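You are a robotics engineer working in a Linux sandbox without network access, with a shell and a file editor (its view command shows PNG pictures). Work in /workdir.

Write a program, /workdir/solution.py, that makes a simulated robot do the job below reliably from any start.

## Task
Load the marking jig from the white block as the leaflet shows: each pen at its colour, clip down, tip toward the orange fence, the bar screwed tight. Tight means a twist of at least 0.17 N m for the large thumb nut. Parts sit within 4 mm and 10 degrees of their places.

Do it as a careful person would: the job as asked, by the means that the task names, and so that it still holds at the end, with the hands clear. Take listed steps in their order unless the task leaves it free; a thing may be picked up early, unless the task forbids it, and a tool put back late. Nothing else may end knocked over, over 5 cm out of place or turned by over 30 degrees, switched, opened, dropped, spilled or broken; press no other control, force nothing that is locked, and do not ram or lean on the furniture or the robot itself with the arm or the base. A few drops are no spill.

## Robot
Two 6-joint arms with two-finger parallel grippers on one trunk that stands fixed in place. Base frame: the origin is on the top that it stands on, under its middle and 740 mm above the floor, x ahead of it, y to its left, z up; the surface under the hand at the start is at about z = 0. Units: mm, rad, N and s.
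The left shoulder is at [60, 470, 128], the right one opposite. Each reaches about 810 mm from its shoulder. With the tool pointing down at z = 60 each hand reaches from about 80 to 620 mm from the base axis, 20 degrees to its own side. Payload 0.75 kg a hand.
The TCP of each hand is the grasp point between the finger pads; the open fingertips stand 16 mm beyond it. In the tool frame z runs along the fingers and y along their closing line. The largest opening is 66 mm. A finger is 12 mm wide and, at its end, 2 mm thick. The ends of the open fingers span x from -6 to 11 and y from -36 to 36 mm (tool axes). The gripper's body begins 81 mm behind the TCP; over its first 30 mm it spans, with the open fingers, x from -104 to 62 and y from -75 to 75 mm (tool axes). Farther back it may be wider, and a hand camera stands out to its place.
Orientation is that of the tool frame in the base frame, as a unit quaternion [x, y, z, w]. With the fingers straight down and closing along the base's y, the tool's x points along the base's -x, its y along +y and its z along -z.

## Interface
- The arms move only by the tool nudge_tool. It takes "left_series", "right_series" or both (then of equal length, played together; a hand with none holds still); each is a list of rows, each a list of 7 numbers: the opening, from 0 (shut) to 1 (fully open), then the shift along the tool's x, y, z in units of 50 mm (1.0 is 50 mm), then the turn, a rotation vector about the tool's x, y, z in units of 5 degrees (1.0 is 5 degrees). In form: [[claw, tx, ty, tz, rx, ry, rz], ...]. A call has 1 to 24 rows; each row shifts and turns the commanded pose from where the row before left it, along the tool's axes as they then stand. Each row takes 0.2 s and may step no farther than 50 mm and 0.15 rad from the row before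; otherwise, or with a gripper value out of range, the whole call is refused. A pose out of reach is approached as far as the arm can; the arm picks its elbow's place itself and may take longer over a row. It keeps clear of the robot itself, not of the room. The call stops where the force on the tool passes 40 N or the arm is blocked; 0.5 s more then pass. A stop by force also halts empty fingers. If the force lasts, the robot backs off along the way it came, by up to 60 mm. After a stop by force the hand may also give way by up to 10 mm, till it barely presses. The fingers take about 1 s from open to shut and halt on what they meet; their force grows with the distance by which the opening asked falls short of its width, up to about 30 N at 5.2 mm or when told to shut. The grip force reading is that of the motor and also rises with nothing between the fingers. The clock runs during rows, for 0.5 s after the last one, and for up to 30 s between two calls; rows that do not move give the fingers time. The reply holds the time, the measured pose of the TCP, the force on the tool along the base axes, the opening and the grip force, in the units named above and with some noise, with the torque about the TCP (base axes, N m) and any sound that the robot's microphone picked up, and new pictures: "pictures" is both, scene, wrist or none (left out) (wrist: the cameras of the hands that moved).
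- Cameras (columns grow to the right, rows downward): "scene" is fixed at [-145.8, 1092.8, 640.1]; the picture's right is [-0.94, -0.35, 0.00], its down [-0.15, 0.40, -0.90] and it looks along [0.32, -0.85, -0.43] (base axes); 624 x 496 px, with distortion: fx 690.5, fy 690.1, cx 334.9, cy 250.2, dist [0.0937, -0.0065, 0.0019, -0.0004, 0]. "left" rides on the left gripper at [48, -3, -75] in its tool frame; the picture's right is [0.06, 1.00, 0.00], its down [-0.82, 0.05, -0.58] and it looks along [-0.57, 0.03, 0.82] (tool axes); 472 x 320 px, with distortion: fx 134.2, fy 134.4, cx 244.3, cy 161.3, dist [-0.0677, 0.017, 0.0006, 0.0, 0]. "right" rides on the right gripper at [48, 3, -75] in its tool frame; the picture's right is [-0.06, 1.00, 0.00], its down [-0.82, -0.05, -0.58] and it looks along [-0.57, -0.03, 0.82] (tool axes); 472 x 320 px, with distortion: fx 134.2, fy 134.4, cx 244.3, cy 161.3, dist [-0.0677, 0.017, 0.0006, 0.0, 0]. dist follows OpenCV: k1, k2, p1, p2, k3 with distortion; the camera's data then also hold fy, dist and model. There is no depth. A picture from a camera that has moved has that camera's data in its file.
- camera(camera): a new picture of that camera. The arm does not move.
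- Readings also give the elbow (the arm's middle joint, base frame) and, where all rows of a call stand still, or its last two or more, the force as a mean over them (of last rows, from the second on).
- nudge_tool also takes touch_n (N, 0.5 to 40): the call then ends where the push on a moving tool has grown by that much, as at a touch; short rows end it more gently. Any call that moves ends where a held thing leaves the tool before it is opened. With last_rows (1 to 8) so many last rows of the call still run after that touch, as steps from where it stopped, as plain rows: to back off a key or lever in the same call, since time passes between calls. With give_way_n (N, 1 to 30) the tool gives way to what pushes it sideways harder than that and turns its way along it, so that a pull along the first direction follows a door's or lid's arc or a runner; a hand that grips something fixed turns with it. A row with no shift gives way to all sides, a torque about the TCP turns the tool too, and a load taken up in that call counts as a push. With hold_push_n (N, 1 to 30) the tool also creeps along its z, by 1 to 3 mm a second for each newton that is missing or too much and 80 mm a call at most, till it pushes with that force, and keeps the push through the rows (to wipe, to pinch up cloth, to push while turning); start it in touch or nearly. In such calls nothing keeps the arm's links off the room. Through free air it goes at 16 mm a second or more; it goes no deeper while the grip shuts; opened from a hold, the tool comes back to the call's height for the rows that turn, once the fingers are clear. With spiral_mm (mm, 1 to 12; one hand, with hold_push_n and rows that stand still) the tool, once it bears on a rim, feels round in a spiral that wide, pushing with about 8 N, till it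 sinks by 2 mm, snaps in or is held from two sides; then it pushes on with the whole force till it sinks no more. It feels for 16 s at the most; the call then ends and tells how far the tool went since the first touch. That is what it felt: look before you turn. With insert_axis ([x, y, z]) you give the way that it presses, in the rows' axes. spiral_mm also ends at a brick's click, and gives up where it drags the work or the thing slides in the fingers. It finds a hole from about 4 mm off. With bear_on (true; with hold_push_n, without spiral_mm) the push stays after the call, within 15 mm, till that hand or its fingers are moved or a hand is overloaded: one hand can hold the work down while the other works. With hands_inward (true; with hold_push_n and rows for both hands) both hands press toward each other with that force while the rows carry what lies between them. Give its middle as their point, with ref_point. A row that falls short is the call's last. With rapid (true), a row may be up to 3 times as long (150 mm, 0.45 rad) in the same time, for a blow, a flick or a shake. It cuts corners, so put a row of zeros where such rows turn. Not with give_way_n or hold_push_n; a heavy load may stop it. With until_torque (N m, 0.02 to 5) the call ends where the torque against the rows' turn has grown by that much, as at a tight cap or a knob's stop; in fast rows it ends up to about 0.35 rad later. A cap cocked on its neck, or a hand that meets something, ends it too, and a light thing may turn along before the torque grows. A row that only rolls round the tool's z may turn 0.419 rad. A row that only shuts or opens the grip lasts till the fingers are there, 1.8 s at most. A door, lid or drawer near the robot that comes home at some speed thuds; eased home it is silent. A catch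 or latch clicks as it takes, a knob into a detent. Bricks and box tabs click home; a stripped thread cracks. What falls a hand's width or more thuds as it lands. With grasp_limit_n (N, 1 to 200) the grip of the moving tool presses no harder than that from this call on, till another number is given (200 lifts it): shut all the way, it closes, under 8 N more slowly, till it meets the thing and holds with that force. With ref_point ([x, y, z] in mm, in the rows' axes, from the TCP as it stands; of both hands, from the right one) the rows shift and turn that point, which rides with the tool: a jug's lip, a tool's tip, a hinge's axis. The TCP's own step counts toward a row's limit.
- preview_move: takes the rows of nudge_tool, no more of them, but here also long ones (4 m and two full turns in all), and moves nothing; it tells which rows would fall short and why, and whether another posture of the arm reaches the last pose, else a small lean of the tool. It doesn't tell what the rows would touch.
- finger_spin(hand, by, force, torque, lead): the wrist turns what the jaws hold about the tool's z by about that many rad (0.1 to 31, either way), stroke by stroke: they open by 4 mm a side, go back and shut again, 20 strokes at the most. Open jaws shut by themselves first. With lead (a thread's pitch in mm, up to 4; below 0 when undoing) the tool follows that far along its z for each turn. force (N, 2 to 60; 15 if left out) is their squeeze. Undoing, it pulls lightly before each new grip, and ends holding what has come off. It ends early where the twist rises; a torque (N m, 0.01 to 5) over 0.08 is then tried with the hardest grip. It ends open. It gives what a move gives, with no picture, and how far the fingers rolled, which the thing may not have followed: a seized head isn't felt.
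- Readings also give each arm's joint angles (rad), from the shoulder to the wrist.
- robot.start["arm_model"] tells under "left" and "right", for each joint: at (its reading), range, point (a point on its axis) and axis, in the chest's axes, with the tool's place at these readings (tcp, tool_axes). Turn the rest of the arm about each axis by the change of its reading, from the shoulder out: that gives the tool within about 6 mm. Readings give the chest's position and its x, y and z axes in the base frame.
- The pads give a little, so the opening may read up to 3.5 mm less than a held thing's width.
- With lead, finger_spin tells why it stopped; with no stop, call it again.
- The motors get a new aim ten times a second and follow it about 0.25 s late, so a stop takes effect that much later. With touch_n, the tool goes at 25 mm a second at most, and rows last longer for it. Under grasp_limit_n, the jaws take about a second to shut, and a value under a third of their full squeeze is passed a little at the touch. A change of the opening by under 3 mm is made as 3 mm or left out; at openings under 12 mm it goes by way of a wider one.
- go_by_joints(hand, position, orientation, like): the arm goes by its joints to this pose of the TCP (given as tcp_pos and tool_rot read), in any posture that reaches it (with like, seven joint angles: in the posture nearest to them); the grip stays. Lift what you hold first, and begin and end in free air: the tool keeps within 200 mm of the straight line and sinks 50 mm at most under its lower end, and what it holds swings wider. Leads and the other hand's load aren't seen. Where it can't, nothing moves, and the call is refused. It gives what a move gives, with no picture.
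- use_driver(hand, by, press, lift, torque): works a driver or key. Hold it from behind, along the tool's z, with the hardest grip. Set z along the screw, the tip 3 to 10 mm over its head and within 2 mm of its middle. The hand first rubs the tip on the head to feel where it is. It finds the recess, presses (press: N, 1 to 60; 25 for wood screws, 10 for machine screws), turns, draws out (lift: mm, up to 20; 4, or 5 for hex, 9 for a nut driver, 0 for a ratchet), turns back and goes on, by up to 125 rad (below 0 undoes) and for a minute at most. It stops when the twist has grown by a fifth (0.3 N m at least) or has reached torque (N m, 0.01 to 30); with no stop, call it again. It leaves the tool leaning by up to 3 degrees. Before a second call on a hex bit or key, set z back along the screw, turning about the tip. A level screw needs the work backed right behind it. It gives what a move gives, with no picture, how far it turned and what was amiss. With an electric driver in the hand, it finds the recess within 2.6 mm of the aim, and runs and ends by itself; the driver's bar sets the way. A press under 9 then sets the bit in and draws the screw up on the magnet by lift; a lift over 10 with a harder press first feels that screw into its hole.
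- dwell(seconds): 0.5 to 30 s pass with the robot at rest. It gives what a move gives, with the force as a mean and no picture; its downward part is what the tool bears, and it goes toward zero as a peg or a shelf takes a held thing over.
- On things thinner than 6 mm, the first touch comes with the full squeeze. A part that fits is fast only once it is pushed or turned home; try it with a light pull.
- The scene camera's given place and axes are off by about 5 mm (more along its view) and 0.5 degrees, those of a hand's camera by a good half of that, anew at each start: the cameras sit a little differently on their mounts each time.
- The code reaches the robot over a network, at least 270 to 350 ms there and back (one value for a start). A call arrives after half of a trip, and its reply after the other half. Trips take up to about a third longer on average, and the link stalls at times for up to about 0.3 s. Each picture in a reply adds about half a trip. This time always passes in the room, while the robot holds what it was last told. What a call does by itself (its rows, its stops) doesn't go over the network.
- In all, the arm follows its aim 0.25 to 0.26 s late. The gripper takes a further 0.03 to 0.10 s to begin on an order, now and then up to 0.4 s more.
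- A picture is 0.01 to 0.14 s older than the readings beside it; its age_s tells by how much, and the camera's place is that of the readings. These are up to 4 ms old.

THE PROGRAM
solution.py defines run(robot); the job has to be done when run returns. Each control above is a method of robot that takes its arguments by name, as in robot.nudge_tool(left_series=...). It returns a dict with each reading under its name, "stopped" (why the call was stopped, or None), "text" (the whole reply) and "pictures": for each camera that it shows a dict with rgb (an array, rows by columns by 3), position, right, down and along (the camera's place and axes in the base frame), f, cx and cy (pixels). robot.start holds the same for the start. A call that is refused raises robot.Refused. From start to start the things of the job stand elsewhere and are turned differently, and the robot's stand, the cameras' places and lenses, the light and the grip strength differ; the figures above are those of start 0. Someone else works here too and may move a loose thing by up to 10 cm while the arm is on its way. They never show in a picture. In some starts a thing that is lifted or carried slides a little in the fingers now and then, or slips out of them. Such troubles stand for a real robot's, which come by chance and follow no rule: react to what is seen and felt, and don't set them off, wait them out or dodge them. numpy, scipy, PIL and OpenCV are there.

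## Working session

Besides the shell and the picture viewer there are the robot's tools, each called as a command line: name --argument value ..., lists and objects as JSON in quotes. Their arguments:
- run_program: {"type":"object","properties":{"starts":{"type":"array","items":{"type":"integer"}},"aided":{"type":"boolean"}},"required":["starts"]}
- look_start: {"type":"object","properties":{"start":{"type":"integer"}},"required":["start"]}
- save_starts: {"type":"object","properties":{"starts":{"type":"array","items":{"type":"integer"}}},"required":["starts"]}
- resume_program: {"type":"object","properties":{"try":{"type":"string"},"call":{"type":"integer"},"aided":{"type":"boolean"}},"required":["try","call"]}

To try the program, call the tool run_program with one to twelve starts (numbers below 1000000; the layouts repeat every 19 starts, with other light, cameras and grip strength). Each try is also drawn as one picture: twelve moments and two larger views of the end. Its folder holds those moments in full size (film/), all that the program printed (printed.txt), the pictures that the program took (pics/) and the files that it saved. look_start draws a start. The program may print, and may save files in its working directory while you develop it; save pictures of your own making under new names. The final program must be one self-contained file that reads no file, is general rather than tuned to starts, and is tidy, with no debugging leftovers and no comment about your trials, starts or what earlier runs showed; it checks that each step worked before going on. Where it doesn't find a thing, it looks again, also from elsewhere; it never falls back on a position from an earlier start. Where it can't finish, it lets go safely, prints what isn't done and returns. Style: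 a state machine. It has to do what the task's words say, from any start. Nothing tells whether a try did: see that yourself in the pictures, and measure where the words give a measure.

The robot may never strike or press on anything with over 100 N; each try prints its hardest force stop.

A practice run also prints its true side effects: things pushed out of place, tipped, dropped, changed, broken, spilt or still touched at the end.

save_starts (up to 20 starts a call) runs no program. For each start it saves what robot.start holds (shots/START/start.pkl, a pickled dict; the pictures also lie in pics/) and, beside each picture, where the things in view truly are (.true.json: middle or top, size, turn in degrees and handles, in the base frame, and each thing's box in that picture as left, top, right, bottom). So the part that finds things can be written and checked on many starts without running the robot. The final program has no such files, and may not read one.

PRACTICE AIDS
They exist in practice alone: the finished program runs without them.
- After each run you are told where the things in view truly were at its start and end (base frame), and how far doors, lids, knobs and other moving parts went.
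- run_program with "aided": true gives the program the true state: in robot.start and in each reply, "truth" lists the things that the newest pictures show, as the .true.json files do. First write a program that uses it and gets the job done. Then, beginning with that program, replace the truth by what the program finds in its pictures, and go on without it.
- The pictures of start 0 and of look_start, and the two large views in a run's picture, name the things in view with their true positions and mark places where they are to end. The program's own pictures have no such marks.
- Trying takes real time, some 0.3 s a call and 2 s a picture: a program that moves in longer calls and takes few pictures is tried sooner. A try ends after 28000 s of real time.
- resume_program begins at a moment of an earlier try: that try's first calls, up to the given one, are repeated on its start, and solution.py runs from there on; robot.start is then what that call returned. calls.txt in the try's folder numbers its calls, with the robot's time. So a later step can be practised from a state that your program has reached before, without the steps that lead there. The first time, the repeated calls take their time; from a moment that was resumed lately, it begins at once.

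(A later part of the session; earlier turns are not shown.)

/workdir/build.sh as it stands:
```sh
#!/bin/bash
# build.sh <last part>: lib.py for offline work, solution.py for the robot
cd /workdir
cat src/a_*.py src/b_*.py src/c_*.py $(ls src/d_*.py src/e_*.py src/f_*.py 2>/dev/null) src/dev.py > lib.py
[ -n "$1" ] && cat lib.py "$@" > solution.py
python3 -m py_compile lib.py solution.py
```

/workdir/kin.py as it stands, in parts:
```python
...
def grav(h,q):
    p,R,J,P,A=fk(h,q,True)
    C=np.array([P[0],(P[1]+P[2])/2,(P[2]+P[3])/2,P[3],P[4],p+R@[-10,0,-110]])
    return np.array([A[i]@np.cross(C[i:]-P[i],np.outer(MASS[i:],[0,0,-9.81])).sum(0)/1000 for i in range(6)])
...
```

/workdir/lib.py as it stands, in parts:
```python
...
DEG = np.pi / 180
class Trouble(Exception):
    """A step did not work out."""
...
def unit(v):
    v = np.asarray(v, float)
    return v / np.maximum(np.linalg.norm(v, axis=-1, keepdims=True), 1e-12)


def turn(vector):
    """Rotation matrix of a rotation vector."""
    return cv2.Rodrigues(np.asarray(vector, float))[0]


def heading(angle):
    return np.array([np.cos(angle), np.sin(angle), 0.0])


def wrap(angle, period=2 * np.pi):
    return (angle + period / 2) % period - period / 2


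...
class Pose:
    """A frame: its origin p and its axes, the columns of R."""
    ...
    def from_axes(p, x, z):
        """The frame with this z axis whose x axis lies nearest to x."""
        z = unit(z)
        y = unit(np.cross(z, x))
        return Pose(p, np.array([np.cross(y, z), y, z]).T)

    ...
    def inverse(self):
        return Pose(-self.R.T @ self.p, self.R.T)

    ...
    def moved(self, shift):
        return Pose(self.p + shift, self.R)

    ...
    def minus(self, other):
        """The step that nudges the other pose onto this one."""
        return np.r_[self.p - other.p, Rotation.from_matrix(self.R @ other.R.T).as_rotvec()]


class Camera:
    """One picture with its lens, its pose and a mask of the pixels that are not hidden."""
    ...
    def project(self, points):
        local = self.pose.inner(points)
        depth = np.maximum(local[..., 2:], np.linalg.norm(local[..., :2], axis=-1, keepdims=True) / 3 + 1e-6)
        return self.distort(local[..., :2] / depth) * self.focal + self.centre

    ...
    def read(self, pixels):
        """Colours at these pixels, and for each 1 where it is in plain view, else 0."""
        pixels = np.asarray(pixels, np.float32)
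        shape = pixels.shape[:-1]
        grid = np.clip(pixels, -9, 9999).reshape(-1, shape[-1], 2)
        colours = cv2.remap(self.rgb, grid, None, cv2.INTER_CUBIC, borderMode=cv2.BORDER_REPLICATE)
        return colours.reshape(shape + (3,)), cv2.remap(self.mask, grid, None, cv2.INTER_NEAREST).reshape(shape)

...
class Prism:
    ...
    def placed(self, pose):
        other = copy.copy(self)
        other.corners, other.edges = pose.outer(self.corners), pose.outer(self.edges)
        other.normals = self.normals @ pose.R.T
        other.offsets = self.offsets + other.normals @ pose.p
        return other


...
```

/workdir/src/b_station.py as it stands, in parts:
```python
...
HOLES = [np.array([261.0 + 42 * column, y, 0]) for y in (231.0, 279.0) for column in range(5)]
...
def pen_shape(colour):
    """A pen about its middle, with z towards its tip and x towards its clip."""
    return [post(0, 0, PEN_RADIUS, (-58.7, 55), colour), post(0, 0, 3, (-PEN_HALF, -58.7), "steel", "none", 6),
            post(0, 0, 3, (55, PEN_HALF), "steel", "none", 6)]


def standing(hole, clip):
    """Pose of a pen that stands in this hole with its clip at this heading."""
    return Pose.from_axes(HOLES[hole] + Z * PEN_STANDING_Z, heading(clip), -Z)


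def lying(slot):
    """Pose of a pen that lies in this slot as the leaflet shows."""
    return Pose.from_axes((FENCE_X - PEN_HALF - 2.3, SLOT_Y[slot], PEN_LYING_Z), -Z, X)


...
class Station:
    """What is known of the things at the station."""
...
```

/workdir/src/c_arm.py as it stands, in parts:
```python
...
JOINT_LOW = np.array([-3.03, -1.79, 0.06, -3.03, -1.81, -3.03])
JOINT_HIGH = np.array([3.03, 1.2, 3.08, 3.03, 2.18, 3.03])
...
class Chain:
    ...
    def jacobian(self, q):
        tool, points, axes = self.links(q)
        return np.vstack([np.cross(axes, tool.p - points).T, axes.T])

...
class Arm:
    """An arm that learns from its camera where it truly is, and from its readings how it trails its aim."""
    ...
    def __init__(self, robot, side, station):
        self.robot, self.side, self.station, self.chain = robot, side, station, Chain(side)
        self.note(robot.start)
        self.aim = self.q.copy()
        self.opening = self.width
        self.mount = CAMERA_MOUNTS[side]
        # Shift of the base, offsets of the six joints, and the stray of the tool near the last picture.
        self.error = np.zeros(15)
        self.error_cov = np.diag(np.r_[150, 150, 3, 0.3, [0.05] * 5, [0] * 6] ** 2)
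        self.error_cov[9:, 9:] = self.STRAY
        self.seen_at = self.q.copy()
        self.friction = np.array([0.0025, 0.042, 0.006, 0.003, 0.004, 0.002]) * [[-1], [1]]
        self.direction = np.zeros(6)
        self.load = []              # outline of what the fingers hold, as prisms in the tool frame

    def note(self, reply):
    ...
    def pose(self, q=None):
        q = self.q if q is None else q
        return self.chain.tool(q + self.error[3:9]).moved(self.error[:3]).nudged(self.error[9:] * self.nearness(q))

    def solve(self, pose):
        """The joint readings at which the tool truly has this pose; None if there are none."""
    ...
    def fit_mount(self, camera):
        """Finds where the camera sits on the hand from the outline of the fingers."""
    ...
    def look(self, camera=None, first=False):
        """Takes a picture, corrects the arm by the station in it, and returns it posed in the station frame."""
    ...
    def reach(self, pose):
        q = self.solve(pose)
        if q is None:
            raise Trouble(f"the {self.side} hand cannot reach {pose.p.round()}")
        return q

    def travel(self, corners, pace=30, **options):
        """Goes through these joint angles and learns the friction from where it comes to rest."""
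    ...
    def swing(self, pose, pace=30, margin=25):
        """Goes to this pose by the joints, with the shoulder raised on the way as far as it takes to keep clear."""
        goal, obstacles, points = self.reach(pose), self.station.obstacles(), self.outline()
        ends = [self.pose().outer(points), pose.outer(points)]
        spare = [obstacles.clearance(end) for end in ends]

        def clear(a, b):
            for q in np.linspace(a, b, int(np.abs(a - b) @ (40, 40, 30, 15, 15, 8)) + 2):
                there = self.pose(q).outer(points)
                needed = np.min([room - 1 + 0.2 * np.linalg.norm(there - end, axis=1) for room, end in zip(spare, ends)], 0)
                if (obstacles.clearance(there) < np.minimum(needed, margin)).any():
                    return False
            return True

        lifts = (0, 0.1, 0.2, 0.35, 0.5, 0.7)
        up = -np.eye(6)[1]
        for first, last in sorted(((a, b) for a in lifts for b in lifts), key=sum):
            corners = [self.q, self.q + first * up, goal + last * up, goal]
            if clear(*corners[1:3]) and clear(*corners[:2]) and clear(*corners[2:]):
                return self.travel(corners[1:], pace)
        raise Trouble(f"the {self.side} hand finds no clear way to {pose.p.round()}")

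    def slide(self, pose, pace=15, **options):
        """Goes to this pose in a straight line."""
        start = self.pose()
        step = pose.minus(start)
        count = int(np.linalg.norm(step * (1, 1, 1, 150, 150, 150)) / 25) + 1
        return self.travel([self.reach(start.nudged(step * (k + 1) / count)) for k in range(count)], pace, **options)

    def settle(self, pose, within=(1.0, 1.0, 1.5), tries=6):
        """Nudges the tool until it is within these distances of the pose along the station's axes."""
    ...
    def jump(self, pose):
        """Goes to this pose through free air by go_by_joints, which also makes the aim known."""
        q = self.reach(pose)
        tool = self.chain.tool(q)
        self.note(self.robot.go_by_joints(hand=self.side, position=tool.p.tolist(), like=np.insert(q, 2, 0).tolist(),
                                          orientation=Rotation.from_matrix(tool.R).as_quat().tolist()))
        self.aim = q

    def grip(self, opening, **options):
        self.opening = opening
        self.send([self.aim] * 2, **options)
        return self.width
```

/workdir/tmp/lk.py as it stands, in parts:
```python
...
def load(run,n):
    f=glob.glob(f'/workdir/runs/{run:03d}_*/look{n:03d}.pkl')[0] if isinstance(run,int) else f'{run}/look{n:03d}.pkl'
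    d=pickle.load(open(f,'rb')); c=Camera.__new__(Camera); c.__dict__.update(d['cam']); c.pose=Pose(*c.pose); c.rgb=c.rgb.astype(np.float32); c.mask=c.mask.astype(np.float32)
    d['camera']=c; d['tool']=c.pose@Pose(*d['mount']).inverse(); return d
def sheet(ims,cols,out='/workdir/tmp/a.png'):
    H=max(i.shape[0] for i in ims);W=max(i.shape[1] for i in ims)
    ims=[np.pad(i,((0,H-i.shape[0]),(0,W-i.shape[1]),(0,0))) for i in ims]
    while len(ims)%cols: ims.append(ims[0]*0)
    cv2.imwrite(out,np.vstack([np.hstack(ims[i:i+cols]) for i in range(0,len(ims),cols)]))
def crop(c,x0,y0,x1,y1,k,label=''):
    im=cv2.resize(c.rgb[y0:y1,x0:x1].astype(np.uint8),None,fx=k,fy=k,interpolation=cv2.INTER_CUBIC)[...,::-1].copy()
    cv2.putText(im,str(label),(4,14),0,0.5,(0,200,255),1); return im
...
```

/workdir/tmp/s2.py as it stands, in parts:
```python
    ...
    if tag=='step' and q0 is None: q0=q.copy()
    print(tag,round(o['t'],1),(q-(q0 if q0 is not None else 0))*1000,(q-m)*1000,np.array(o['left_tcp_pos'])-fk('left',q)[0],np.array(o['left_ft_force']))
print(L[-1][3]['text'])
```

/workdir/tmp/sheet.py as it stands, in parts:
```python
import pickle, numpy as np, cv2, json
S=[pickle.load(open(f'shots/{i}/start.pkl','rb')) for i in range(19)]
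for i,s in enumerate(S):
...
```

```bash
cd /workdir; python3 - <<'E'
s=open('src/c_arm.py').read()
s=s.replace("np.array([0.0025, 0.042, 0.006, 0.003, 0.004, 0.002]) * [[-1], [1]]","np.array([[-0.0025, -0.085, -0.013, -0.003, -0.008, -0.003],\n                                  [0.0025, 0.0, 0.005, 0.003, 0.003, 0.003]])")
open('src/c_arm.py','w').write(s)
E
cat > src/x0.py <<'E'


DOWN = Pose.from_axes((0, 0, 0), -X, -Z).R
BETA = 30 * DEG
def side_grip(roll):
    g = Pose.from_axes((0, 0, 0), (-np.sin(BETA), 0, np.cos(BETA)), (np.cos(BETA), 0, np.sin(BETA)))
    return g.moved((3.5, 0, 10) + 6 * g.R[:, 2]) @ Pose((0, 0, 0), turn(Z * roll))
def truth(arm, name, near, show=True):
    ts = [t for t in arm.last_truth or [] if t["name"] == name]
    if not ts: return None
    t = min(ts, key=lambda t: np.linalg.norm(np.array(t["centre"]) - near - OFFSET))
    if show: print("      truth", {k: v for k, v in t.items() if k not in ("box", "name", "size")})
    return t
def picture(self):
    reply = self.robot.camera(camera=self.side)
    self.last_truth = reply.get("truth")
    return Camera(reply["pictures"][self.side])
Arm.picture = picture
OFFSET = np.zeros(3)
def state(a, tag, pose=None):
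    print(tag, "t", a.reply["t"], "miss", None if pose is None else pose.minus(a.pose()) / [1, 1, 1, DEG, DEG, DEG], "lag", ((a.aim - a.q) * 1000).round(), "w", a.width, a.grip_force, a.reply[a.side + "_ft_force"], a.reply["stopped"])
def begin(robot):
    S = Station()
    L, R = Arm(robot, "left", S), Arm(robot, "right", S)
    for a in (R, L):
        a.fit_mount(Camera(robot.start["pictures"][a.side]))
        a.jump(a.pose().moved(Z * 20))
    R.travel([R.reach(Pose((330, -260, 300), DOWN))])
    L.travel([L.reach(Pose((340, 150, 310), DOWN))])
    L.look(first=True); R.look(first=True)
    OFFSET[:2] = (-(L.error[:2] + R.error[:2]) / 100).round() * 50
    print("offset", OFFSET)
    S.strip = ['blue']*3+['red']*2+['green']*2+['black','grey','grey']
    S.stock = dict(enumerate(['red','blue','black','blue','green','blue','green','grey','red','grey']))
    return S, L, R
E
cat > src/x2.py <<'E'
def margin(arm, poses):
    qs = [arm.solve(p) for p in poses]
    if any(q is None for q in qs): return -1
    qs = np.array(qs)
    return min((qs - JOINT_LOW).min(), (JOINT_HIGH - qs).min(), qs[:, 2].min() - 0.5, qs[:, 4].min() - 0.3)
def run(robot):
    S, L, R = begin(robot)
    R.swing(Pose((250, -330, 300), DOWN))
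    YAW = [-6, 8, 5, 20, -18, -14, 12, -9, 0, 16]
    OFFS = dict(zip([0, 1, 2, 3, 4, 5, 6, 9, 8, 7], [-10, 10, 15, -15, 20, -20, 27, 0, -8, 8]))
    free, jobs = dict(S.stock), []
    for slot in OFFS:
        hole = next(h for h in free if free[h] == S.strip[slot]); del free[hole]
        for roll in np.array([0, 5, 10, 15, 20]) * DEG:
            place = lying(slot) @ side_grip(roll).inverse()
            if margin(L, [place, place.moved(Z * 50)]) > 0.08: break
        best = []
        for way in (np.array([270, 280, 260]) if hole >= 5 else np.array([90, 80, 70, 60])) * DEG:
            g = standing(hole, way) @ side_grip(0).inverse()
            best.append((min(margin(L, [g, g.moved(Z * 55), g.moved(-g.R[:, 2] * 40)]), 0.12), -len(best), way))
        way = max(best)[2]
        clip = np.arctan2(*(standing(hole, way) @ side_grip(0).inverse() @ side_grip(roll)).R[1::-1, 0])
        print("job", slot, hole, roll / DEG, way / DEG, clip / DEG, np.array(best)[:, 0])
        jobs.append((slot, hole, roll, clip))
    rng = np.random.default_rng(1)
    for slot, hole, roll, goal in sorted(jobs, key=lambda j: j[1]):
        print("== turn", hole)
        clip = (180 + YAW[hole]) * DEG
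        err = rng.uniform(-12, 12) * DEG
        def top(clip, z): return Pose.from_axes(HOLES[hole] + Z * z - 1.5 * heading(clip), heading(clip), -Z)
        L.opening = 24
        L.swing(top(np.pi, 178)); state(L, "hover", top(np.pi, 178)); L.look()
        L.slide(top(clip + err, 137), pace=8); state(L, "down", top(clip + err, 137))
        L.settle(top(clip + err, 137), (1.5, 1.5, 3)); L.look()
        L.grip(0, grasp_limit_n=12)
        end = top(goal + OFFS[slot] * DEG + err, 137)
        L.slide(end); state(L, "turned", end)
        L.grip(22); L.look(); truth(L, "thick pen", HOLES[hole] + Z * 76); print("   wanted", wrap(goal + OFFS[slot] * DEG - np.pi) / DEG)
        L.slide(end.moved(Z * 41)); state(L, "up", end.moved(Z * 41))
    for slot, hole, roll, goal in jobs:
        print("== load", slot, "off", OFFS[slot])
        G = side_grip(roll)
        grasp = standing(hole, goal) @ G.inverse()
        before = grasp.moved(-grasp.R[:, 2] * 35)
        L.opening = 26
        L.swing(before); state(L, "before", before); L.look()
        L.slide(grasp, pace=8); state(L, "at", grasp)
        L.settle(grasp, (1.2, 1.2, 2))
        L.grip(0, grasp_limit_n=200); state(L, "grip", grasp); L.look(); truth(L, "thick pen", HOLES[hole] + Z * 76)
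        L.load = [p.placed(G) for p in pen_shape(S.stock.pop(hole))]
        here = L.pose()
        L.slide(here.moved(Z * 55), pace=10); state(L, "lifted", here.moved(Z * 55))
        place = lying(slot) @ G.inverse()
        L.swing(place.moved(Z * 30)); state(L, "over", place.moved(Z * 30)); L.look()
        L.slide(place.moved(Z * 12), pace=5); state(L, "near", place.moved(Z * 12))
        L.settle(place.moved(Z * 12), (0.8, 1.5, 3)); L.look(); truth(L, "thick pen", lying(slot).p)
        L.slide(place, pace=4); state(L, "placed", place); L.look(); truth(L, "thick pen", lying(slot).p)
        L.grip(18); state(L, "open", place); L.load = []
        S.loaded.add(slot)
        L.slide(place.moved(Z * 40)); L.look(); truth(L, "thick pen", lying(slot).p)
    L.swing(Pose((310, 60, 150), DOWN)); L.look()
    print(L.friction, L.error)
E
./build.sh src/x0.py src/x2.py
```

```text
(no output)
```

run_program --starts '[3,5]' --aided true

```text
start 3: the program crashed; ended at 268 s after 110 calls; force stops 0; side effects: none; picture: runs/006_start3/film.png
truly, at the start (base frame, mm): thick pen middle [301.0, 231.0, 76.0], turned 8.0 degrees; thick pen middle [259.0, 280.0, 76.0], turned -14.0 degrees; thick pen middle [385.0, 230.0, 76.0], turned 20.0 degrees; thick pen middle [385.0, 279.0, 76.0], turned 0.0 degrees; thick pen middle [259.0, 231.0, 76.0], turned -6.0 degrees; thick pen middle [301.0, 279.0, 76.0], turned 12.0 degrees; thick pen middle [427.0, 232.0, 76.0], turned -18.0 degrees; thick pen middle [343.0, 231.0, 76.0], turned 5.0 degrees; thick pen middle [427.0, 278.0, 76.0], turned 16.0 degrees; thick pen middle [343.0, 279.0, 76.0], turned -9.0 degrees; clamp bar middle [460.0, 0.0, 22.0], turned -90.0 degrees; large thumb nut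 middle [310.0, -217.0, 16.0], turned -152.0 degrees; large thumb nut middle [111.0, -116.0, 8.0], turned 168.0 degrees; pen grip middle [405.0, -445.0, 33.0], turned -70.0 degrees; ink refill middle [404.0, -386.0, 52.0], turned -90.0 degrees; pen grip middle [355.0, -445.0, 33.0], turned -90.0 degrees
truly, at the end (base frame, mm): thick pen middle [305.0, 233.0, 76.0], turned -120.0 degrees; thick pen middle [261.0, 277.0, 76.0], turned 105.0 degrees; thick pen middle [388.0, 233.0, 76.0], turned -101.0 degrees; thick pen middle [387.0, 277.0, 76.0], turned 110.0 degrees; thick pen middle [262.0, 233.0, 76.0], turned -125.0 degrees; thick pen middle [303.0, 277.0, 76.0], turned 116.0 degrees; thick pen middle [431.0, 233.0, 76.0], turned -129.0 degrees; thick pen middle [346.0, 233.0, 76.0], turned -101.0 degrees; thick pen middle [428.0, 277.0, 76.0], turned 77.0 degrees; thick pen middle [344.0, 277.0, 76.0], turned 81.0 degrees; clamp bar middle [460.0, 0.0, 22.0], turned -90.0 degrees; large thumb nut middle [310.0, -217.0, 16.0], turned -152.0 degrees; large thumb nut middle [111.0, -116.0, 8.0], turned 168.0 degrees; ink refill middle [354.0, -386.0, 52.0], turned -90.0 degrees; leaflet middle [596.0, 66.0, 133.0], turned -93.0 degrees; pen grip middle [255.0, -445.0, 33.0], turned -80.0 degrees
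 -10.  -2.  -1.  12.] w 22.0 0.1 [-0.3, -0.4, -4.1] None
== turn 8
hover t 227.2 miss [-0.56  0.52 -2.3  -0.32 -0.04  0.66] lag [-5. -5. -2.  2. -7.  7.] w 24.9 0.0 [-5.2, 2.1, -1.2] None
look 27 left t=227 n=417 good=0.83 tool [-0.08  0.04  0.22] [ 0.06 -0.15  0.07] sd [0.24 0.21 0.32]
down t 230.9 miss [-0.16  0.65 -0.2  -0.17  0.21  0.18] lag [-6. -2.  2.  8. -2.  6.] w 24.9 0.1 [1.0, -1.1, 3.9] None
look 28 left t=231 n=384 good=0.79 tool [-0.3  -0.1   0.02] [ 0.14  0.03 -0.03] sd [0.18 0.15 0.26]
turned t 240.0 miss [-0.7   0.32  0.91  0.08 -0.01  0.08] lag [ -4. -40.   2.   1.   1.  10.] w 11.0 12.6 [3.4, -1.4, -1.4] None
look 29 left t=242 n=435 good=0.69 tool [-0.65  0.29 -0.12] [-0.03 -0.12 -0.04] sd [0.15 0.1  0.16]
      truth {'centre': [387.0, 277.0, 76.0], 'yaw': 110.0, 'tilt': 0, 'foot_top_z': [6.0, 146.0]}
   wanted 109.99999999999997
up t 244.8 miss [-0.38  0.07  1.38  0.15  0.17  0.12] lag [ -3. -36. -18.  -0.  14.  11.] w 22.0 0.1 [-1.0, 0.3, -4.3] None
== turn 9
hover t 251.7 miss [-0.65  1.08 -0.92  0.   -0.01  0.61] lag [-4. -5. -5. -0.  2.  9.] w 24.9 0.0 [-2.7, 1.4, 0.2] None
look 30 left t=252 n=334 good=0.76 tool [-0.44  0.18  0.57] [ 0.08 -0.2   0.05] sd [0.28 0.24 0.35]
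down t 255.7 miss [-1.33  0.95  2.5  -0.19 -0.2   0.2 ] lag [ -4. -13.   8.   1.  -4.  10.] w 24.9 0.0 [1.2, -1.0, 2.6] None
look 31 left t=256 n=301 good=0.68 tool [-0.41 -0.37  0.05] [0.26 0.02 0.09] sd [0.18 0.2  0.27]
turned t 263.0 miss [-0.57  0.91  1.32 -0.04 -0.01  0.12] lag [ -6. -45.   4.   3.   1.   9.] w 11.0 12.2 [5.2, -2.6, -1.4] None
look 32 left t=265 n=346 good=0.60 tool [-0.26  0.23 -0.06] [-0.08 -0.19 -0.4 ] sd [0.18 0.12 0.25]
      truth {'centre': [428.0, 277.0, 76.0], 'yaw': 77.0, 'tilt': 0, 'foot_top_z': [6.0, 146.0]}
   wanted 76.99999999999999
up t 268.1 miss [-0.17  0.6   0.71 -0.01  0.03  0.12] lag [ -7. -42. -12.   5.   8.   9.] w 22.0 0.1 [-0.5, 0.5, -4.1] None
== load 0 off -10
Traceback (most recent call last):
  File "solution.py", line 929, in run
    L.swing(before); state(L, "before", before); L.look()
    ~~~~~~~^^^^^^^^
  File "solution.py", line 777, in swing
    raise Trouble(f"the {self.side} hand finds no clear way to {pose.p.round()}")
<run_path>.Trouble: the left hand finds no clear way to [290. 196. 108.]

start 5: the program crashed; ended at 242 s after 101 calls; force stops 0; side effects: none; picture: runs/006_start5/film.png
truly, at the start (base frame, mm): thick pen middle [251.0, 281.0, 76.0], turned 8.0 degrees; thick pen middle [209.0, 330.0, 76.0], turned -14.0 degrees; thick pen middle [335.0, 280.0, 76.0], turned 20.0 degrees; thick pen middle [335.0, 329.0, 76.0], turned 0.0 degrees; thick pen middle [209.0, 281.0, 76.0], turned -6.0 degrees; thick pen middle [251.0, 329.0, 76.0], turned 12.0 degrees; thick pen middle [377.0, 282.0, 76.0], turned -18.0 degrees; thick pen middle [293.0, 281.0, 76.0], turned 5.0 degrees; thick pen middle [377.0, 328.0, 76.0], turned 16.0 degrees; thick pen middle [293.0, 329.0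, 76.0], turned -9.0 degrees; clamp bar middle [375.0, 67.0, 20.0], turned -81.0 degrees; large thumb nut middle [402.0, -142.0, 8.0], turned -86.0 degrees; large thumb nut middle [107.0, 81.0, 8.0], turned -75.0 degrees; pen grip middle [355.0, -395.0, 33.0], turned -70.0 degrees; ink refill middle [354.0, -336.0, 52.0], turned -90.0 degrees; pen grip middle [305.0, -395.0, 33.0], turned -90.0 degrees
truly, at the end (base frame, mm): thick pen middle [254.0, 284.0, 76.0], turned -100.0 degrees; thick pen middle [211.0, 326.0, 76.0], turned 105.0 degrees; thick pen middle [336.0, 283.0, 76.0], turned -80.0 degrees; thick pen middle [338.0, 327.0, 76.0], turned 109.0 degrees; thick pen middle [211.0, 283.0, 76.0], turned -104.0 degrees; thick pen middle [254.0, 327.0, 76.0], turned 117.0 degrees; thick pen middle [380.0, 283.0, 76.0], turned -109.0 degrees; thick pen middle [294.0, 283.0, 76.0], turned -81.0 degrees; thick pen middle [378.0, 327.0, 76.0], turned 82.0 degrees; thick pen middle [295.0, 327.0, 76.0], turned 90.0 degrees; clamp bar middle [375.0, 67.0, 20.0], turned -81.0 degrees; large thumb nut middle [402.0, -142.0, 8.0], turned -86.0 degrees; large thumb nut middle [107.0, 81.0, 8.0], turned -75.0 degrees; ink refill middle [204.0, -336.0, 52.0], turned -90.0 degrees; ink refill middle [254.0, -336.0, 52.0], turned -90.0 degrees; ink refill middle [304.0, -336.0, 52.0], turned -90.0 degrees
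[ -1. -24. -15.   0.   7.  -3.] w 22.1 0.1 [1.7, 0.1, -4.0] None
== turn 8
hover t 202.4 miss [ 0.96  0.22 -0.69 -0.19  0.15  0.37] lag [ -6.   4. -14.   4.   6.  -2.] w 25.2 0.1 [-4.4, 0.3, -2.1] None
look 27 left t=202 n=358 good=0.72 tool [ 0.37 -0.52  0.53] [0.08 0.01 0.16] sd [0.3  0.23 0.34]
down t 206.2 miss [ 0.61 -0.07  1.15 -0.31 -0.01  0.24] lag [-6.  0. -1.  8. -4.  2.] w 25.2 0.1 [0.6, -0.4, 3.0] None
look 28 left t=206 n=352 good=0.67 tool [-0.02 -0.4   0.34] [0.11 0.11 0.1 ] sd [0.13 0.11 0.22]
turned t 215.1 miss [-0.5   0.24  0.2   0.21 -0.11  0.01] lag [ -3. -30.  -0.   4.   4.   7.] w 10.9 11.0 [4.1, -2.6, -0.8] None
look 29 left t=217 n=473 good=0.53 tool [-0.54  0.2   0.04] [ 0.26  0.01 -0.04] sd [0.12 0.1  0.16]
      truth {'centre': [338.0, 327.0, 76.0], 'yaw': 109.0, 'tilt': 0, 'foot_top_z': [6.0, 146.0]}
   wanted 109.99999999999997
up t 219.7 miss [-0.6  -0.17  1.    0.07  0.03 -0.51] lag [ -1. -29. -14.  -4.   8.  -1.] w 22.1 0.0 [1.0, -1.2, -4.9] None
== turn 9
hover t 226.5 miss [-0.46 -0.6   0.03 -0.43  0.08  0.26] lag [ -4.  -1. -11.   4.   2.  -2.] w 25.2 0.0 [-4.1, 1.8, -1.0] None
look 30 left t=226 n=283 good=0.71 tool [ 0.52 -0.48  0.6 ] [-0.01  0.02  0.02] sd [0.29 0.23 0.31]
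down t 230.1 miss [ 0.15 -0.44  1.56 -0.3   0.22  0.26] lag [-5.  1. -4. 10.  2.  3.] w 25.2 0.0 [0.6, -0.2, 2.0] None
look 31 left t=230 n=263 good=0.67 tool [-0.12  0.1  -0.22] [0.16 0.06 0.11] sd [0.14 0.12 0.24]
turned t 237.2 miss [0.47 0.78 0.46 0.09 0.02 0.29] lag [ -5. -31.  -7.   2.   7.   7.] w 11.2 10.6 [3.8, -2.6, -1.5] None
look 32 left t=239 n=355 good=0.54 tool [0.18 0.4  0.09] [ 0.14  0.32 -0.21] sd [0.18 0.12 0.28]
      truth {'centre': [378.0, 327.0, 76.0], 'yaw': 82.0, 'tilt': 0, 'foot_top_z': [6.0, 146.0]}
   wanted 81.99999999999999
up t 241.7 miss [-0.12  0.22  0.35  0.   -0.23  0.01] lag [ -5. -34. -10.   1.   1.   1.] w 22.1 0.0 [0.8, -0.4, -3.7] None
== load 0 off -10
Traceback (most recent call last):
  File "solution.py", line 929, in run
    L.swing(before); state(L, "before", before); L.look()
    ~~~~~~~^^^^^^^^
  File "solution.py", line 777, in swing
    raise Trouble(f"the {self.side} hand finds no clear way to {pose.p.round()}")
<run_path>.Trouble: the left hand finds no clear way to [303. 194. 108.]
```

```bash
cd /workdir; ls -l --time-style=full-iso runs/006_start3/look00[12].pkl runs/006_start3/look032.pkl runs/006_start5/look00[12].pkl runs/006_start5/look032.pkl runs/006_start3/pics/* | awk '{print $7,$9}' | sed -n '1,12p;$p'; ls -l --time-style=full-iso runs/006_start*/look0{01,32}.pkl runs/006_start*/film.png| awk '{print $7,$9}'
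python3 - <<'E'
import json,glob,numpy as np
for st in range(19):
    T={}
    for f in glob.glob(f'shots/{st}/pics/*.true.json'):
        for t in json.load(open(f))['things']:
            T[(t['name'],tuple(t['centre']))]=t
    pens=np.array([k[1] for k in T if k[0]=='thick pen'])
    off=((np.array([pens[:,0].min()-259,pens[:,1].min()-230,0]))/50).round()*50
    print(st,off[:2],[(t['name'][-3:],(np.array(t['centre'])-off).astype(int).tolist(),int(t['yaw']),t['tilt']) for k,t in sorted(T.items()) if k[0] in('clamp bar','large thumb nut','leaflet')])
E
cat > tmp/lag.py <<'E'
import sys; sys.path.insert(0,'/workdir/tmp')
from lk import *
import kin
def moves(run):
    M=[]
    with open(run+'/moves.pkl','rb') as f:
        while True:
            try: M.append(pickle.load(f))
            except EOFError: return M
if __name__=='__main__':
  for run in sys.argv[1:]:
    M=[m for m in moves(run) if m['side']=='left' and len(m['aims'])>3 and np.allclose(m['aims'][-1],m['aims'][-2])]
    print(run,len(M))
    for j in range(6):
        rows=[];y=[]
        for m in M:
            d=m['aims'][-1][j]-m['aims'][max(-6,-len(m['aims']))][j]
            if abs(d)<0.012: continue
            g=kin.grav('left',m['q'])[j]; s=np.sign(d)
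            rows.append([s,s*abs(g),g]);y.append(1000*(m['aims'][-1][j]-m['q'][j]))
        A=np.array(rows);y=np.array(y);x=np.linalg.solve(A.T@A+np.diag([1e-3,.01,.01]),A.T@y)
        print(' joint',j,len(y),'coef',x,'res',(y-A@x).std().round(1),'g range',A[:,2].min().round(2),A[:,2].max().round(2),'mean +',y[A[:,0]>0].mean().round(1),'-',y[A[:,0]<0].mean().round(1))
E
python3 tmp/lag.py runs/006_start3 runs/006_start5; grep -h -E "^(down|hover|up|turned)" runs/006_start5/printed.txt | cut -c1-70 | head -30
```

```text
08:03:33.775962052 runs/006_start3/look001.pkl
08:03:37.538800861 runs/006_start3/look002.pkl
08:09:00.362531014 runs/006_start3/look032.pkl
00:00:00.000000000 runs/006_start3/pics/000_left.json
00:00:00.000000000 runs/006_start3/pics/000_left.png
00:00:00.000000000 runs/006_start3/pics/000_right.json
00:00:00.000000000 runs/006_start3/pics/000_right.png
00:00:00.000000000 runs/006_start3/pics/000_scene.json
00:00:00.000000000 runs/006_start3/pics/000_scene.png
00:00:00.000000000 runs/006_start3/pics/006_left.json
00:00:00.000000000 runs/006_start3/pics/006_left.png
00:00:00.000000000 runs/006_start3/pics/007_right.json
08:08:25.221024604 runs/006_start5/look032.pkl
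00:00:00.000000000 runs/006_start3/film.png
08:03:33.775962052 runs/006_start3/look001.pkl
08:09:00.362531014 runs/006_start3/look032.pkl
00:00:00.000000000 runs/006_start5/film.png
08:03:34.309803257 runs/006_start5/look001.pkl
08:08:25.221024604 runs/006_start5/look032.pkl
0 [-50.  50.] [('bar', [453, -5, 22], -90, 0), ('nut', [205, -261, 8], 26, 0), ('nut', [445, -254, 8], 79, 0)]
1 [0. 0.] [('bar', [460, 0, 22], -90, 0), ('nut', [230, -281, 8], 86, 0), ('nut', [417, -150, 8], -86, 0), ('let', [586, 13, 133], -91, 0)]
2 [  0. 100.] [('bar', [460, 0, 22], -90, 0), ('nut', [94, -158, 8], -146, 0), ('nut', [194, -14, 8], -110, 0)]
3 [0. 0.] [('bar', [460, 0, 22], -90, 0), ('nut', [111, -116, 8], 168, 0), ('nut', [310, -217, 16], -152, 0)]
4 [  0. 100.] [('bar', [453, -139, 20], -89, 5), ('nut', [208, -256, 8], 30, 0), ('nut', [239, -307, 8], 109, 0)]
5 [-50.  50.] [('bar', [425, 17, 20], -81, 1), ('nut', [157, 31, 8], -75, 0), ('nut', [452, -192, 8], -86, 0)]
6 [0. 0.] [('bar', [467, -4, 22], -89, 0), ('nut', [152, -278, 8], 91, 0), ('nut', [241, -184, 8], -145, 0), ('let', [609, 71, 133], -85, 0)]
7 [0. 0.] [('bar', [448, -37, 22], -84, 0), ('nut', [167, -69, 8], -143, 0), ('nut', [201, -178, 8], -126, 0)]
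8 [-50.   0.] [('bar', [428, 17, 15], 95, 3), ('nut', [234, -273, 8], -99, 0), ('nut', [405, -283, 8], -174, 0), ('let', [600, 23, 133], -88, 0)]
9 [0. 0.] [('bar', [460, 0, 22], -90, 0), ('nut', [120, -136, 8], 171, 0), ('nut', [135, -292, 8], -152, 0), ('let', [588, -17, 133], -91, 0)]
10 [ 0. 50.] [('bar', [495, -114, 6], 90, 0), ('nut', [107, 43, 8], -113, 0), ('nut', [420, 50, 8], -38, 0)]
11 [0. 0.] [('bar', [460, 0, 22], -90, 0), ('nut', [166, 106, 8], 107, 0), ('nut', [411, -169, 8], -38, 0)]
12 [-50.   0.] [('bar', [479, -112, 22], -91, 0), ('nut', [65, -86, 8], -17, 0), ('nut', [154, 39, 8], -96, 0)]
13 [0. 0.] [('bar', [460, 0, 22], -90, 0), ('nut', [91, -237, 8], 84, 0), ('nut', [449, -262, 8], 58, 0), ('let', [606, -22, 133], -88, 0)]
14 [0. 0.] [('bar', [460, 0, 22], -90, 0), ('nut', [178, -192, 8], -41, 0), ('nut', [247, -297, 8], -171, 0), ('let', [609, 6, 133], -86, 0)]
15 [0. 0.] [('bar', [448, 48, 22], -96, 0), ('nut', [116, -291, 8], -1, 0), ('nut', [191, -94, 8], 44, 0)]
16 [0. 0.] [('bar', [441, -26, 15], -104, 3), ('nut', [136, -274, 8], -45, 0), ('nut', [308, -294, 8], 17, 0), ('let', [611, 35, 133], -91, 0)]
17 [0. 0.] [('bar', [460, 0, 22], -90, 0), ('nut', [335, -181, 13], 165, 90), ('nut', [421, -193, 8], 173, 0)]
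18 [0. 0.] [('bar', [460, 0, 22], -90, 0), ('nut', [157, -77, 8], -111, 0), ('nut', [191, -202, 8], 109, 0)]
runs/006_start3 34
 joint 0 1 coef [2.38 0.   0.  ] res 0.0 g range 0.0 0.0 mean + 2.4 - nan
 joint 1 26 coef [13.83  0.7  -4.48] res 3.2 g range 2.68 5.6 mean + -2.0 - -34.4
 joint 2 25 coef [-3.46  3.69 -2.38] res 5.2 g range 2.81 3.01 mean + 0.3 - -14.3
hover t 18.8 miss [-0.01 -0.08  1.63 -0.32  0.06  0.29] lag [ -6. -24.
down t 22.6 miss [ 0.01 -0.8   0.41 -0.13 -0.02  0.19] lag [ 3.  0.  3
turned t 31.0 miss [-0.14 -1.5   1.42 -0.21  0.02 -0.18] lag [ 5.  1. 
up t 35.7 miss [-0.85 -0.52 -0.36 -0.09 -0.04  0.03] lag [  6. -22. -1
hover t 41.4 miss [-2.15  0.5  -1.19  0.2   0.46 -0.37] lag [ -1.  -0.
down t 45.2 miss [ 0.41 -0.82  0.21  0.02  0.1  -0.21] lag [-0.  4.  0
turned t 54.0 miss [-0.9   0.24 -0.33  0.01  0.11 -0.11] lag [  3.  -2
up t 58.8 miss [-0.65  0.59 -0.1  -0.23 -0.11 -0.  ] lag [  2. -29.  -
hover t 64.0 miss [-1.49  0.26 -0.96  0.1   0.27 -0.2 ] lag [-1. -0. -
down t 67.8 miss [ 0.35  0.22  0.71  0.03 -0.19 -0.15] lag [-1. -1.  3
turned t 75.8 miss [-0.07 -0.95  1.31 -0.1  -0.18 -0.26] lag [ 5. -4. 
up t 81.0 miss [-0.18 -0.   -0.63  0.07 -0.17 -0.03] lag [  5. -28.  -
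hover t 86.1 miss [-1.24 -0.57 -0.4  -0.25  0.23  0.18] lag [-2. -1. -
down t 90.0 miss [-0.13 -0.11  0.61  0.11 -0.01  0.02] lag [-0. -0.  2
turned t 98.3 miss [ 0.38 -0.69  2.14 -0.03 -0.2  -0.  ] lag [ 4. -6. 
up t 103.1 miss [-0.51  0.17 -0.35 -0.21 -0.01  0.33] lag [  1. -33.  
hover t 107.6 miss [-0.22 -0.76  0.18 -0.06 -0.2  -0.03] lag [ 1. -2. 
down t 111.1 miss [ 0.21  0.86  1.41 -0.18 -0.06 -0.04] lag [-1. -4.  
turned t 119.1 miss [-0.05 -0.19  1.05  0.04  0.03  0.03] lag [ -1. -3
up t 124.0 miss [ 0.26  0.1   0.9  -0.08  0.13  0.1 ] lag [  1. -33. -
hover t 131.1 miss [ 0.94 -0.55  0.27 -0.16  0.11 -0.12] lag [-2.  3. 
down t 134.8 miss [ 0.03 -0.15  0.42  0.03 -0.06 -0.24] lag [-0. -1.  
turned t 144.5 miss [-0.99  0.06 -0.54  0.27  0.27 -0.31] lag [  3. -1
up t 149.2 miss [-0.55 -0.29  0.55  0.03  0.14 -0.25] lag [  3. -18. -
hover t 155.0 miss [-1.37 -0.04 -1.21  0.16  0.55  0.35] lag [ -1.   3
down t 159.2 miss [-0.3   0.07 -0.24  0.06  0.26 -0.06] lag [-3.  2.  
turned t 167.6 miss [-0.43  0.15  0.67  0.09  0.06  0.32] lag [ -2. -2
up t 172.5 miss [ 0.37 -0.8   1.28  0.15  0.02 -0.1 ] lag [  2. -19. -
hover t 180.0 miss [ 1.03 -2.36 -0.4  -0.55 -0.07 -0.  ] lag [ -2.   4
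down t 183.8 miss [-0.39  0.23  0.57  0.01  0.1  -0.06] lag [-2. -0.  /workdir/tmp/lag.py:22: RuntimeWarning: Mean of empty slice.
  print(' joint',j,len(y),'coef',x,'res',(y-A@x).std().round(1),'g range',A[:,2].min().round(2),A[:,2].max().round(2),'mean +',y[A[:,0]>0].mean().round(1),'-',y[A[:,0]<0].mean().round(1))
numpy/_core/_methods.py:144: RuntimeWarning: invalid value encountered in scalar divide
  ret = ret.dtype.type(ret / rcount)
Traceback (most recent call last):
  File "/workdir/tmp/lag.py", line 21, in <module>
    A=np.array(rows);y=np.array(y);x=np.linalg.solve(A.T@A+np.diag([1e-3,.01,.01]),A.T@y)
                                     ~~~~~~~~~~~~~~~^^^^^^^^^^^^^^^^^^^^^^^^^^^^^^^^^^^^^
ValueError: solve: Input operand 1 does not have enough dimensions (has 0, gufunc core with signature (m,m),(m,n)->(m,n) requires 2)
```

```bash
cd /workdir; python3 - <<'E'
s=open('src/c_arm.py').read()
old=s[s.index('        lifts = (0, 0.1'):s.index('        raise Trouble(f"the {self.side} hand finds no clear way')]
new='''        def raised(q):
            """These joint angles, and others that put the tool ever higher with the wrist unchanged."""
            steps = [q]
            for rise in (25, 35, 45, 55, 65):
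                slopes = self.chain.jacobian(steps[-1])[:3, :3]
                step = np.linalg.solve(slopes.T @ slopes + 900 * np.eye(3), slopes.T @ Z * rise)
                steps.append(np.clip(steps[-1] + np.r_[step, 0, 0, 0], JOINT_LOW, JOINT_HIGH))
            return steps

        outs, ins = raised(self.q), raised(goal)
        for i, j in sorted(np.ndindex(6, 6), key=sum):
            corners = outs[:i + 1] + ins[j::-1]
            if clear(outs[i], ins[j]) and all(clear(a, b) for a, b in zip(corners, corners[1:])):
                return self.travel(corners[1:], pace)
'''
s=s.replace(old,new).replace("with the shoulder raised on the way as far as it takes to keep clear","rising on the way as far as it takes to keep clear")
open('src/c_arm.py','w').write(s)
E
./build.sh; cat > tmp/t4.py <<'E'
import sys; sys.path.insert(0,'/workdir/tmp')
from lk import *
import glob,json
ims=[]
for run in ('003_start6','004_start3'):
  for f in sorted(glob.glob(f'runs/{run}/pics/*.png')):
    if 'scene' in f: continue
    d=json.load(open(f[:-3]+'json')); d['rgb']=cv2.imread(f)[...,::-1]; c=Camera(d)
    for P in ((467,143,28),(467,-151,28),(347,147,50),(347,-147,50),(241,-184,10) if '6' in run[-1] else (310,-217,16)):
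        r=np.linalg.norm(c.pose.p-P); px=c.project(np.array([P]))[0].astype(int)
        if r<175 and 30<px[0]<442 and 20<px[1]<135: ims.append(crop(c,px[0]-30,max(px[1]-30,0),px[0]+30,max(px[1]-30,0)+60,5,f'{f[-13:-4]} {r:.0f}'))
print(len(ims)); sheet(ims[:24],6)
E
python3 tmp/t4.py
```

```text
4
```

View /workdir/tmp/a.png

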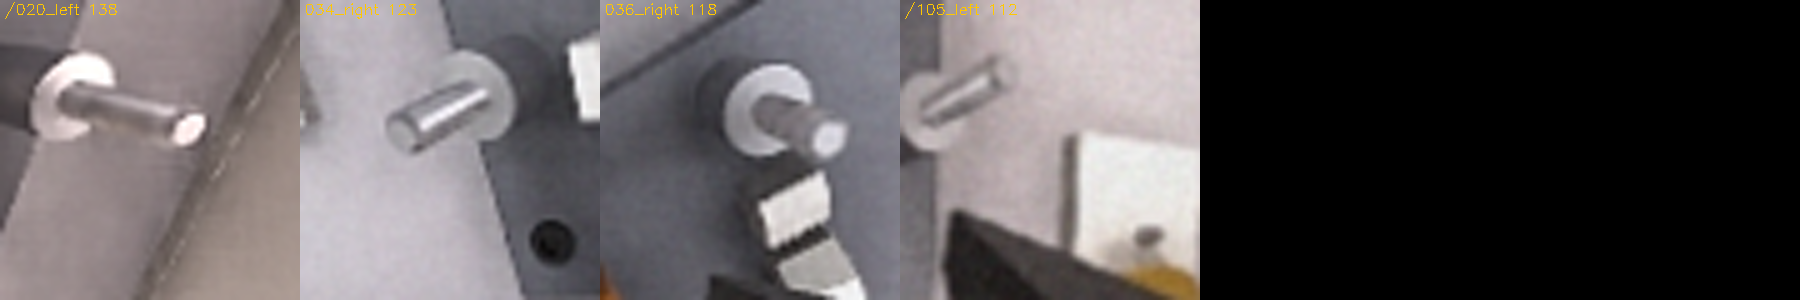

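```bash
cd /workdir; python3 - <<'E'
s=open('src/dev.py').read()
s+='''class Timed:
    def __init__(self, robot):
        self.robot, self.start, self.spent, self.t0 = robot, robot.start, {}, time.time()
    def __getattr__(self, name):
        def call(**k):
            t = time.time()
            try: return getattr(self.robot, name)(**k)
            finally:
                e = self.spent.setdefault(name, [0, 0]); e[0] += 1; e[1] += time.time() - t
        return call
    def report(self):
        print("wall", round(time.time() - self.t0), "cpu", round(time.process_time()), {k: (v[0], round(v[1])) for k, v in self.spent.items()})
'''
open('src/dev.py','w').write(s)
import pickle
ids={round(pickle.load(open(f'shots/{i}/start.pkl','rb'))['left_tcp_pos'][0],1):i for i in range(19)}
print(len(ids))
s=open('src/x0.py').read()
s+=f'IDS = {ids}\n'+'''def which(robot):
    return IDS[min(IDS, key=lambda x: abs(x - robot.start["left_tcp_pos"][0]))]
def margin(arm, poses):
    qs = [arm.solve(p) for p in poses]
    if any(q is None for q in qs): return -1
    qs = np.array(qs)
    return min((qs - JOINT_LOW).min(), (JOINT_HIGH - qs).min(), qs[:, 2].min() - 0.5, qs[:, 4].min() - 0.3)
def slant(G, a, beta=BETA):
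    a = unit(a)
    t = Pose.from_axes((0, 0, 0), a * np.cos(beta) + Z * np.sin(beta), a * np.sin(beta) - Z * np.cos(beta))
    return Pose(G - t.R @ (3.5, 0, 10), t.R)
'''
open('src/x0.py','w').write(s)
s=open('src/x2.py').read()
s=s[s.index('def run(robot)'):].replace('def run(robot)','def pens(robot)')
open('src/x2.py','w').write(s)
E
cat > src/x3.py <<'E'
def bars(robot, grasp):
    S, L, R = begin(robot)
    bar = truth(R, "clamp bar", np.zeros(3)) or truth(L, "clamp bar", np.zeros(3))
    B = np.array(bar["centre"]) - OFFSET; along = heading(wrap(bar["yaw"] * DEG - np.pi / 2, np.pi) + np.pi / 2)
    nuts = {tuple(t["centre"]) for a in (L, R) for t in a.last_truth if t["name"] == "large thumb nut"}
    print(B, along, nuts)
    L.swing(Pose((260, 300, 300), DOWN))
    def tilt(p, deg): return Pose(p, turn(Y * -deg * DEG) @ DOWN)
    for p, deg in (((400, -150, 200), 25), (B - along * 147 + (30, 0, 95), 20), ((392, -150, 100), 0)):
        try: R.swing(tilt(p, deg)); R.look(); truth(R, "leaflet", B)
        except Trouble as e: print(e)
    for n in nuts:
        N = np.array(n) - OFFSET
        for d, deg in (((45, 0, 60), 0), ((0, 0, 45), 0), ((-10, 0, 40), 25)):
            try: R.swing(tilt(N + d, deg)); R.look()
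            except Trouble as e: print(e)
    R.swing(Pose((300, -300, 250), DOWN))
    for p, deg in (((400, 100, 230), 25), (B + along * 147 + (30, -30, 170), 20)):
        try: L.swing(tilt(p, deg)); L.look(); truth(L, "leaflet", B)
        except Trouble as e: print(e)
    if not grasp: return
    hold = slant(B + Z * 3.5, -along)
    print("margin", margin(L, [hold]), L.solve(hold))
    L.opening = 36
    L.swing(hold.moved(Z * 35)); L.look()
    L.slide(hold, pace=6); L.settle(hold); state(L, "at", hold); L.look()
    L.grip(0); state(L, "grip", hold); L.look(); truth(L, "clamp bar", B)
    here = L.pose()
    L.slide(here.moved(Z * 60), pace=8); state(L, "lifted", here.moved(Z * 60)); L.look(); truth(L, "clamp bar", B)
    L.note(robot.dwell(seconds=1)); print(L.reply["text"])
    put = slant(np.array([347.1, 0, 43.5]), -Y)
    L.slide(put.moved(Z * 45)); state(L, "over", put.moved(Z * 45)); L.look(); truth(L, "clamp bar", B)
    R.swing(Pose((392, -150, 115), DOWN)); R.look()
    L.slide(put.moved(Z * 30), pace=4); L.settle(put.moved(Z * 30), (0.6, 0.6, 1.5)); state(L, "near", put.moved(Z * 30)); L.look(); R.look(); truth(R, "clamp bar", B)
    L.slide(put.moved(Z * 18), pace=3); state(L, "in", put.moved(Z * 18)); R.look(); truth(R, "clamp bar", B)
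    L.slide(put, pace=4); state(L, "down", put); L.look(); R.look(); truth(R, "clamp bar", B)
    L.grip(30); L.slide(L.pose().moved(Z * 50)); L.look(); R.look(); truth(R, "clamp bar", B)
def run(robot):
    n = which(robot); robot = Timed(robot)
    try:
        pens(robot) if n in (3, 5) else bars(robot, n in (0, 17, 2))
    finally:
        robot.report()
E
./build.sh src/x0.py src/x2.py src/x3.py
```

```text
19
```

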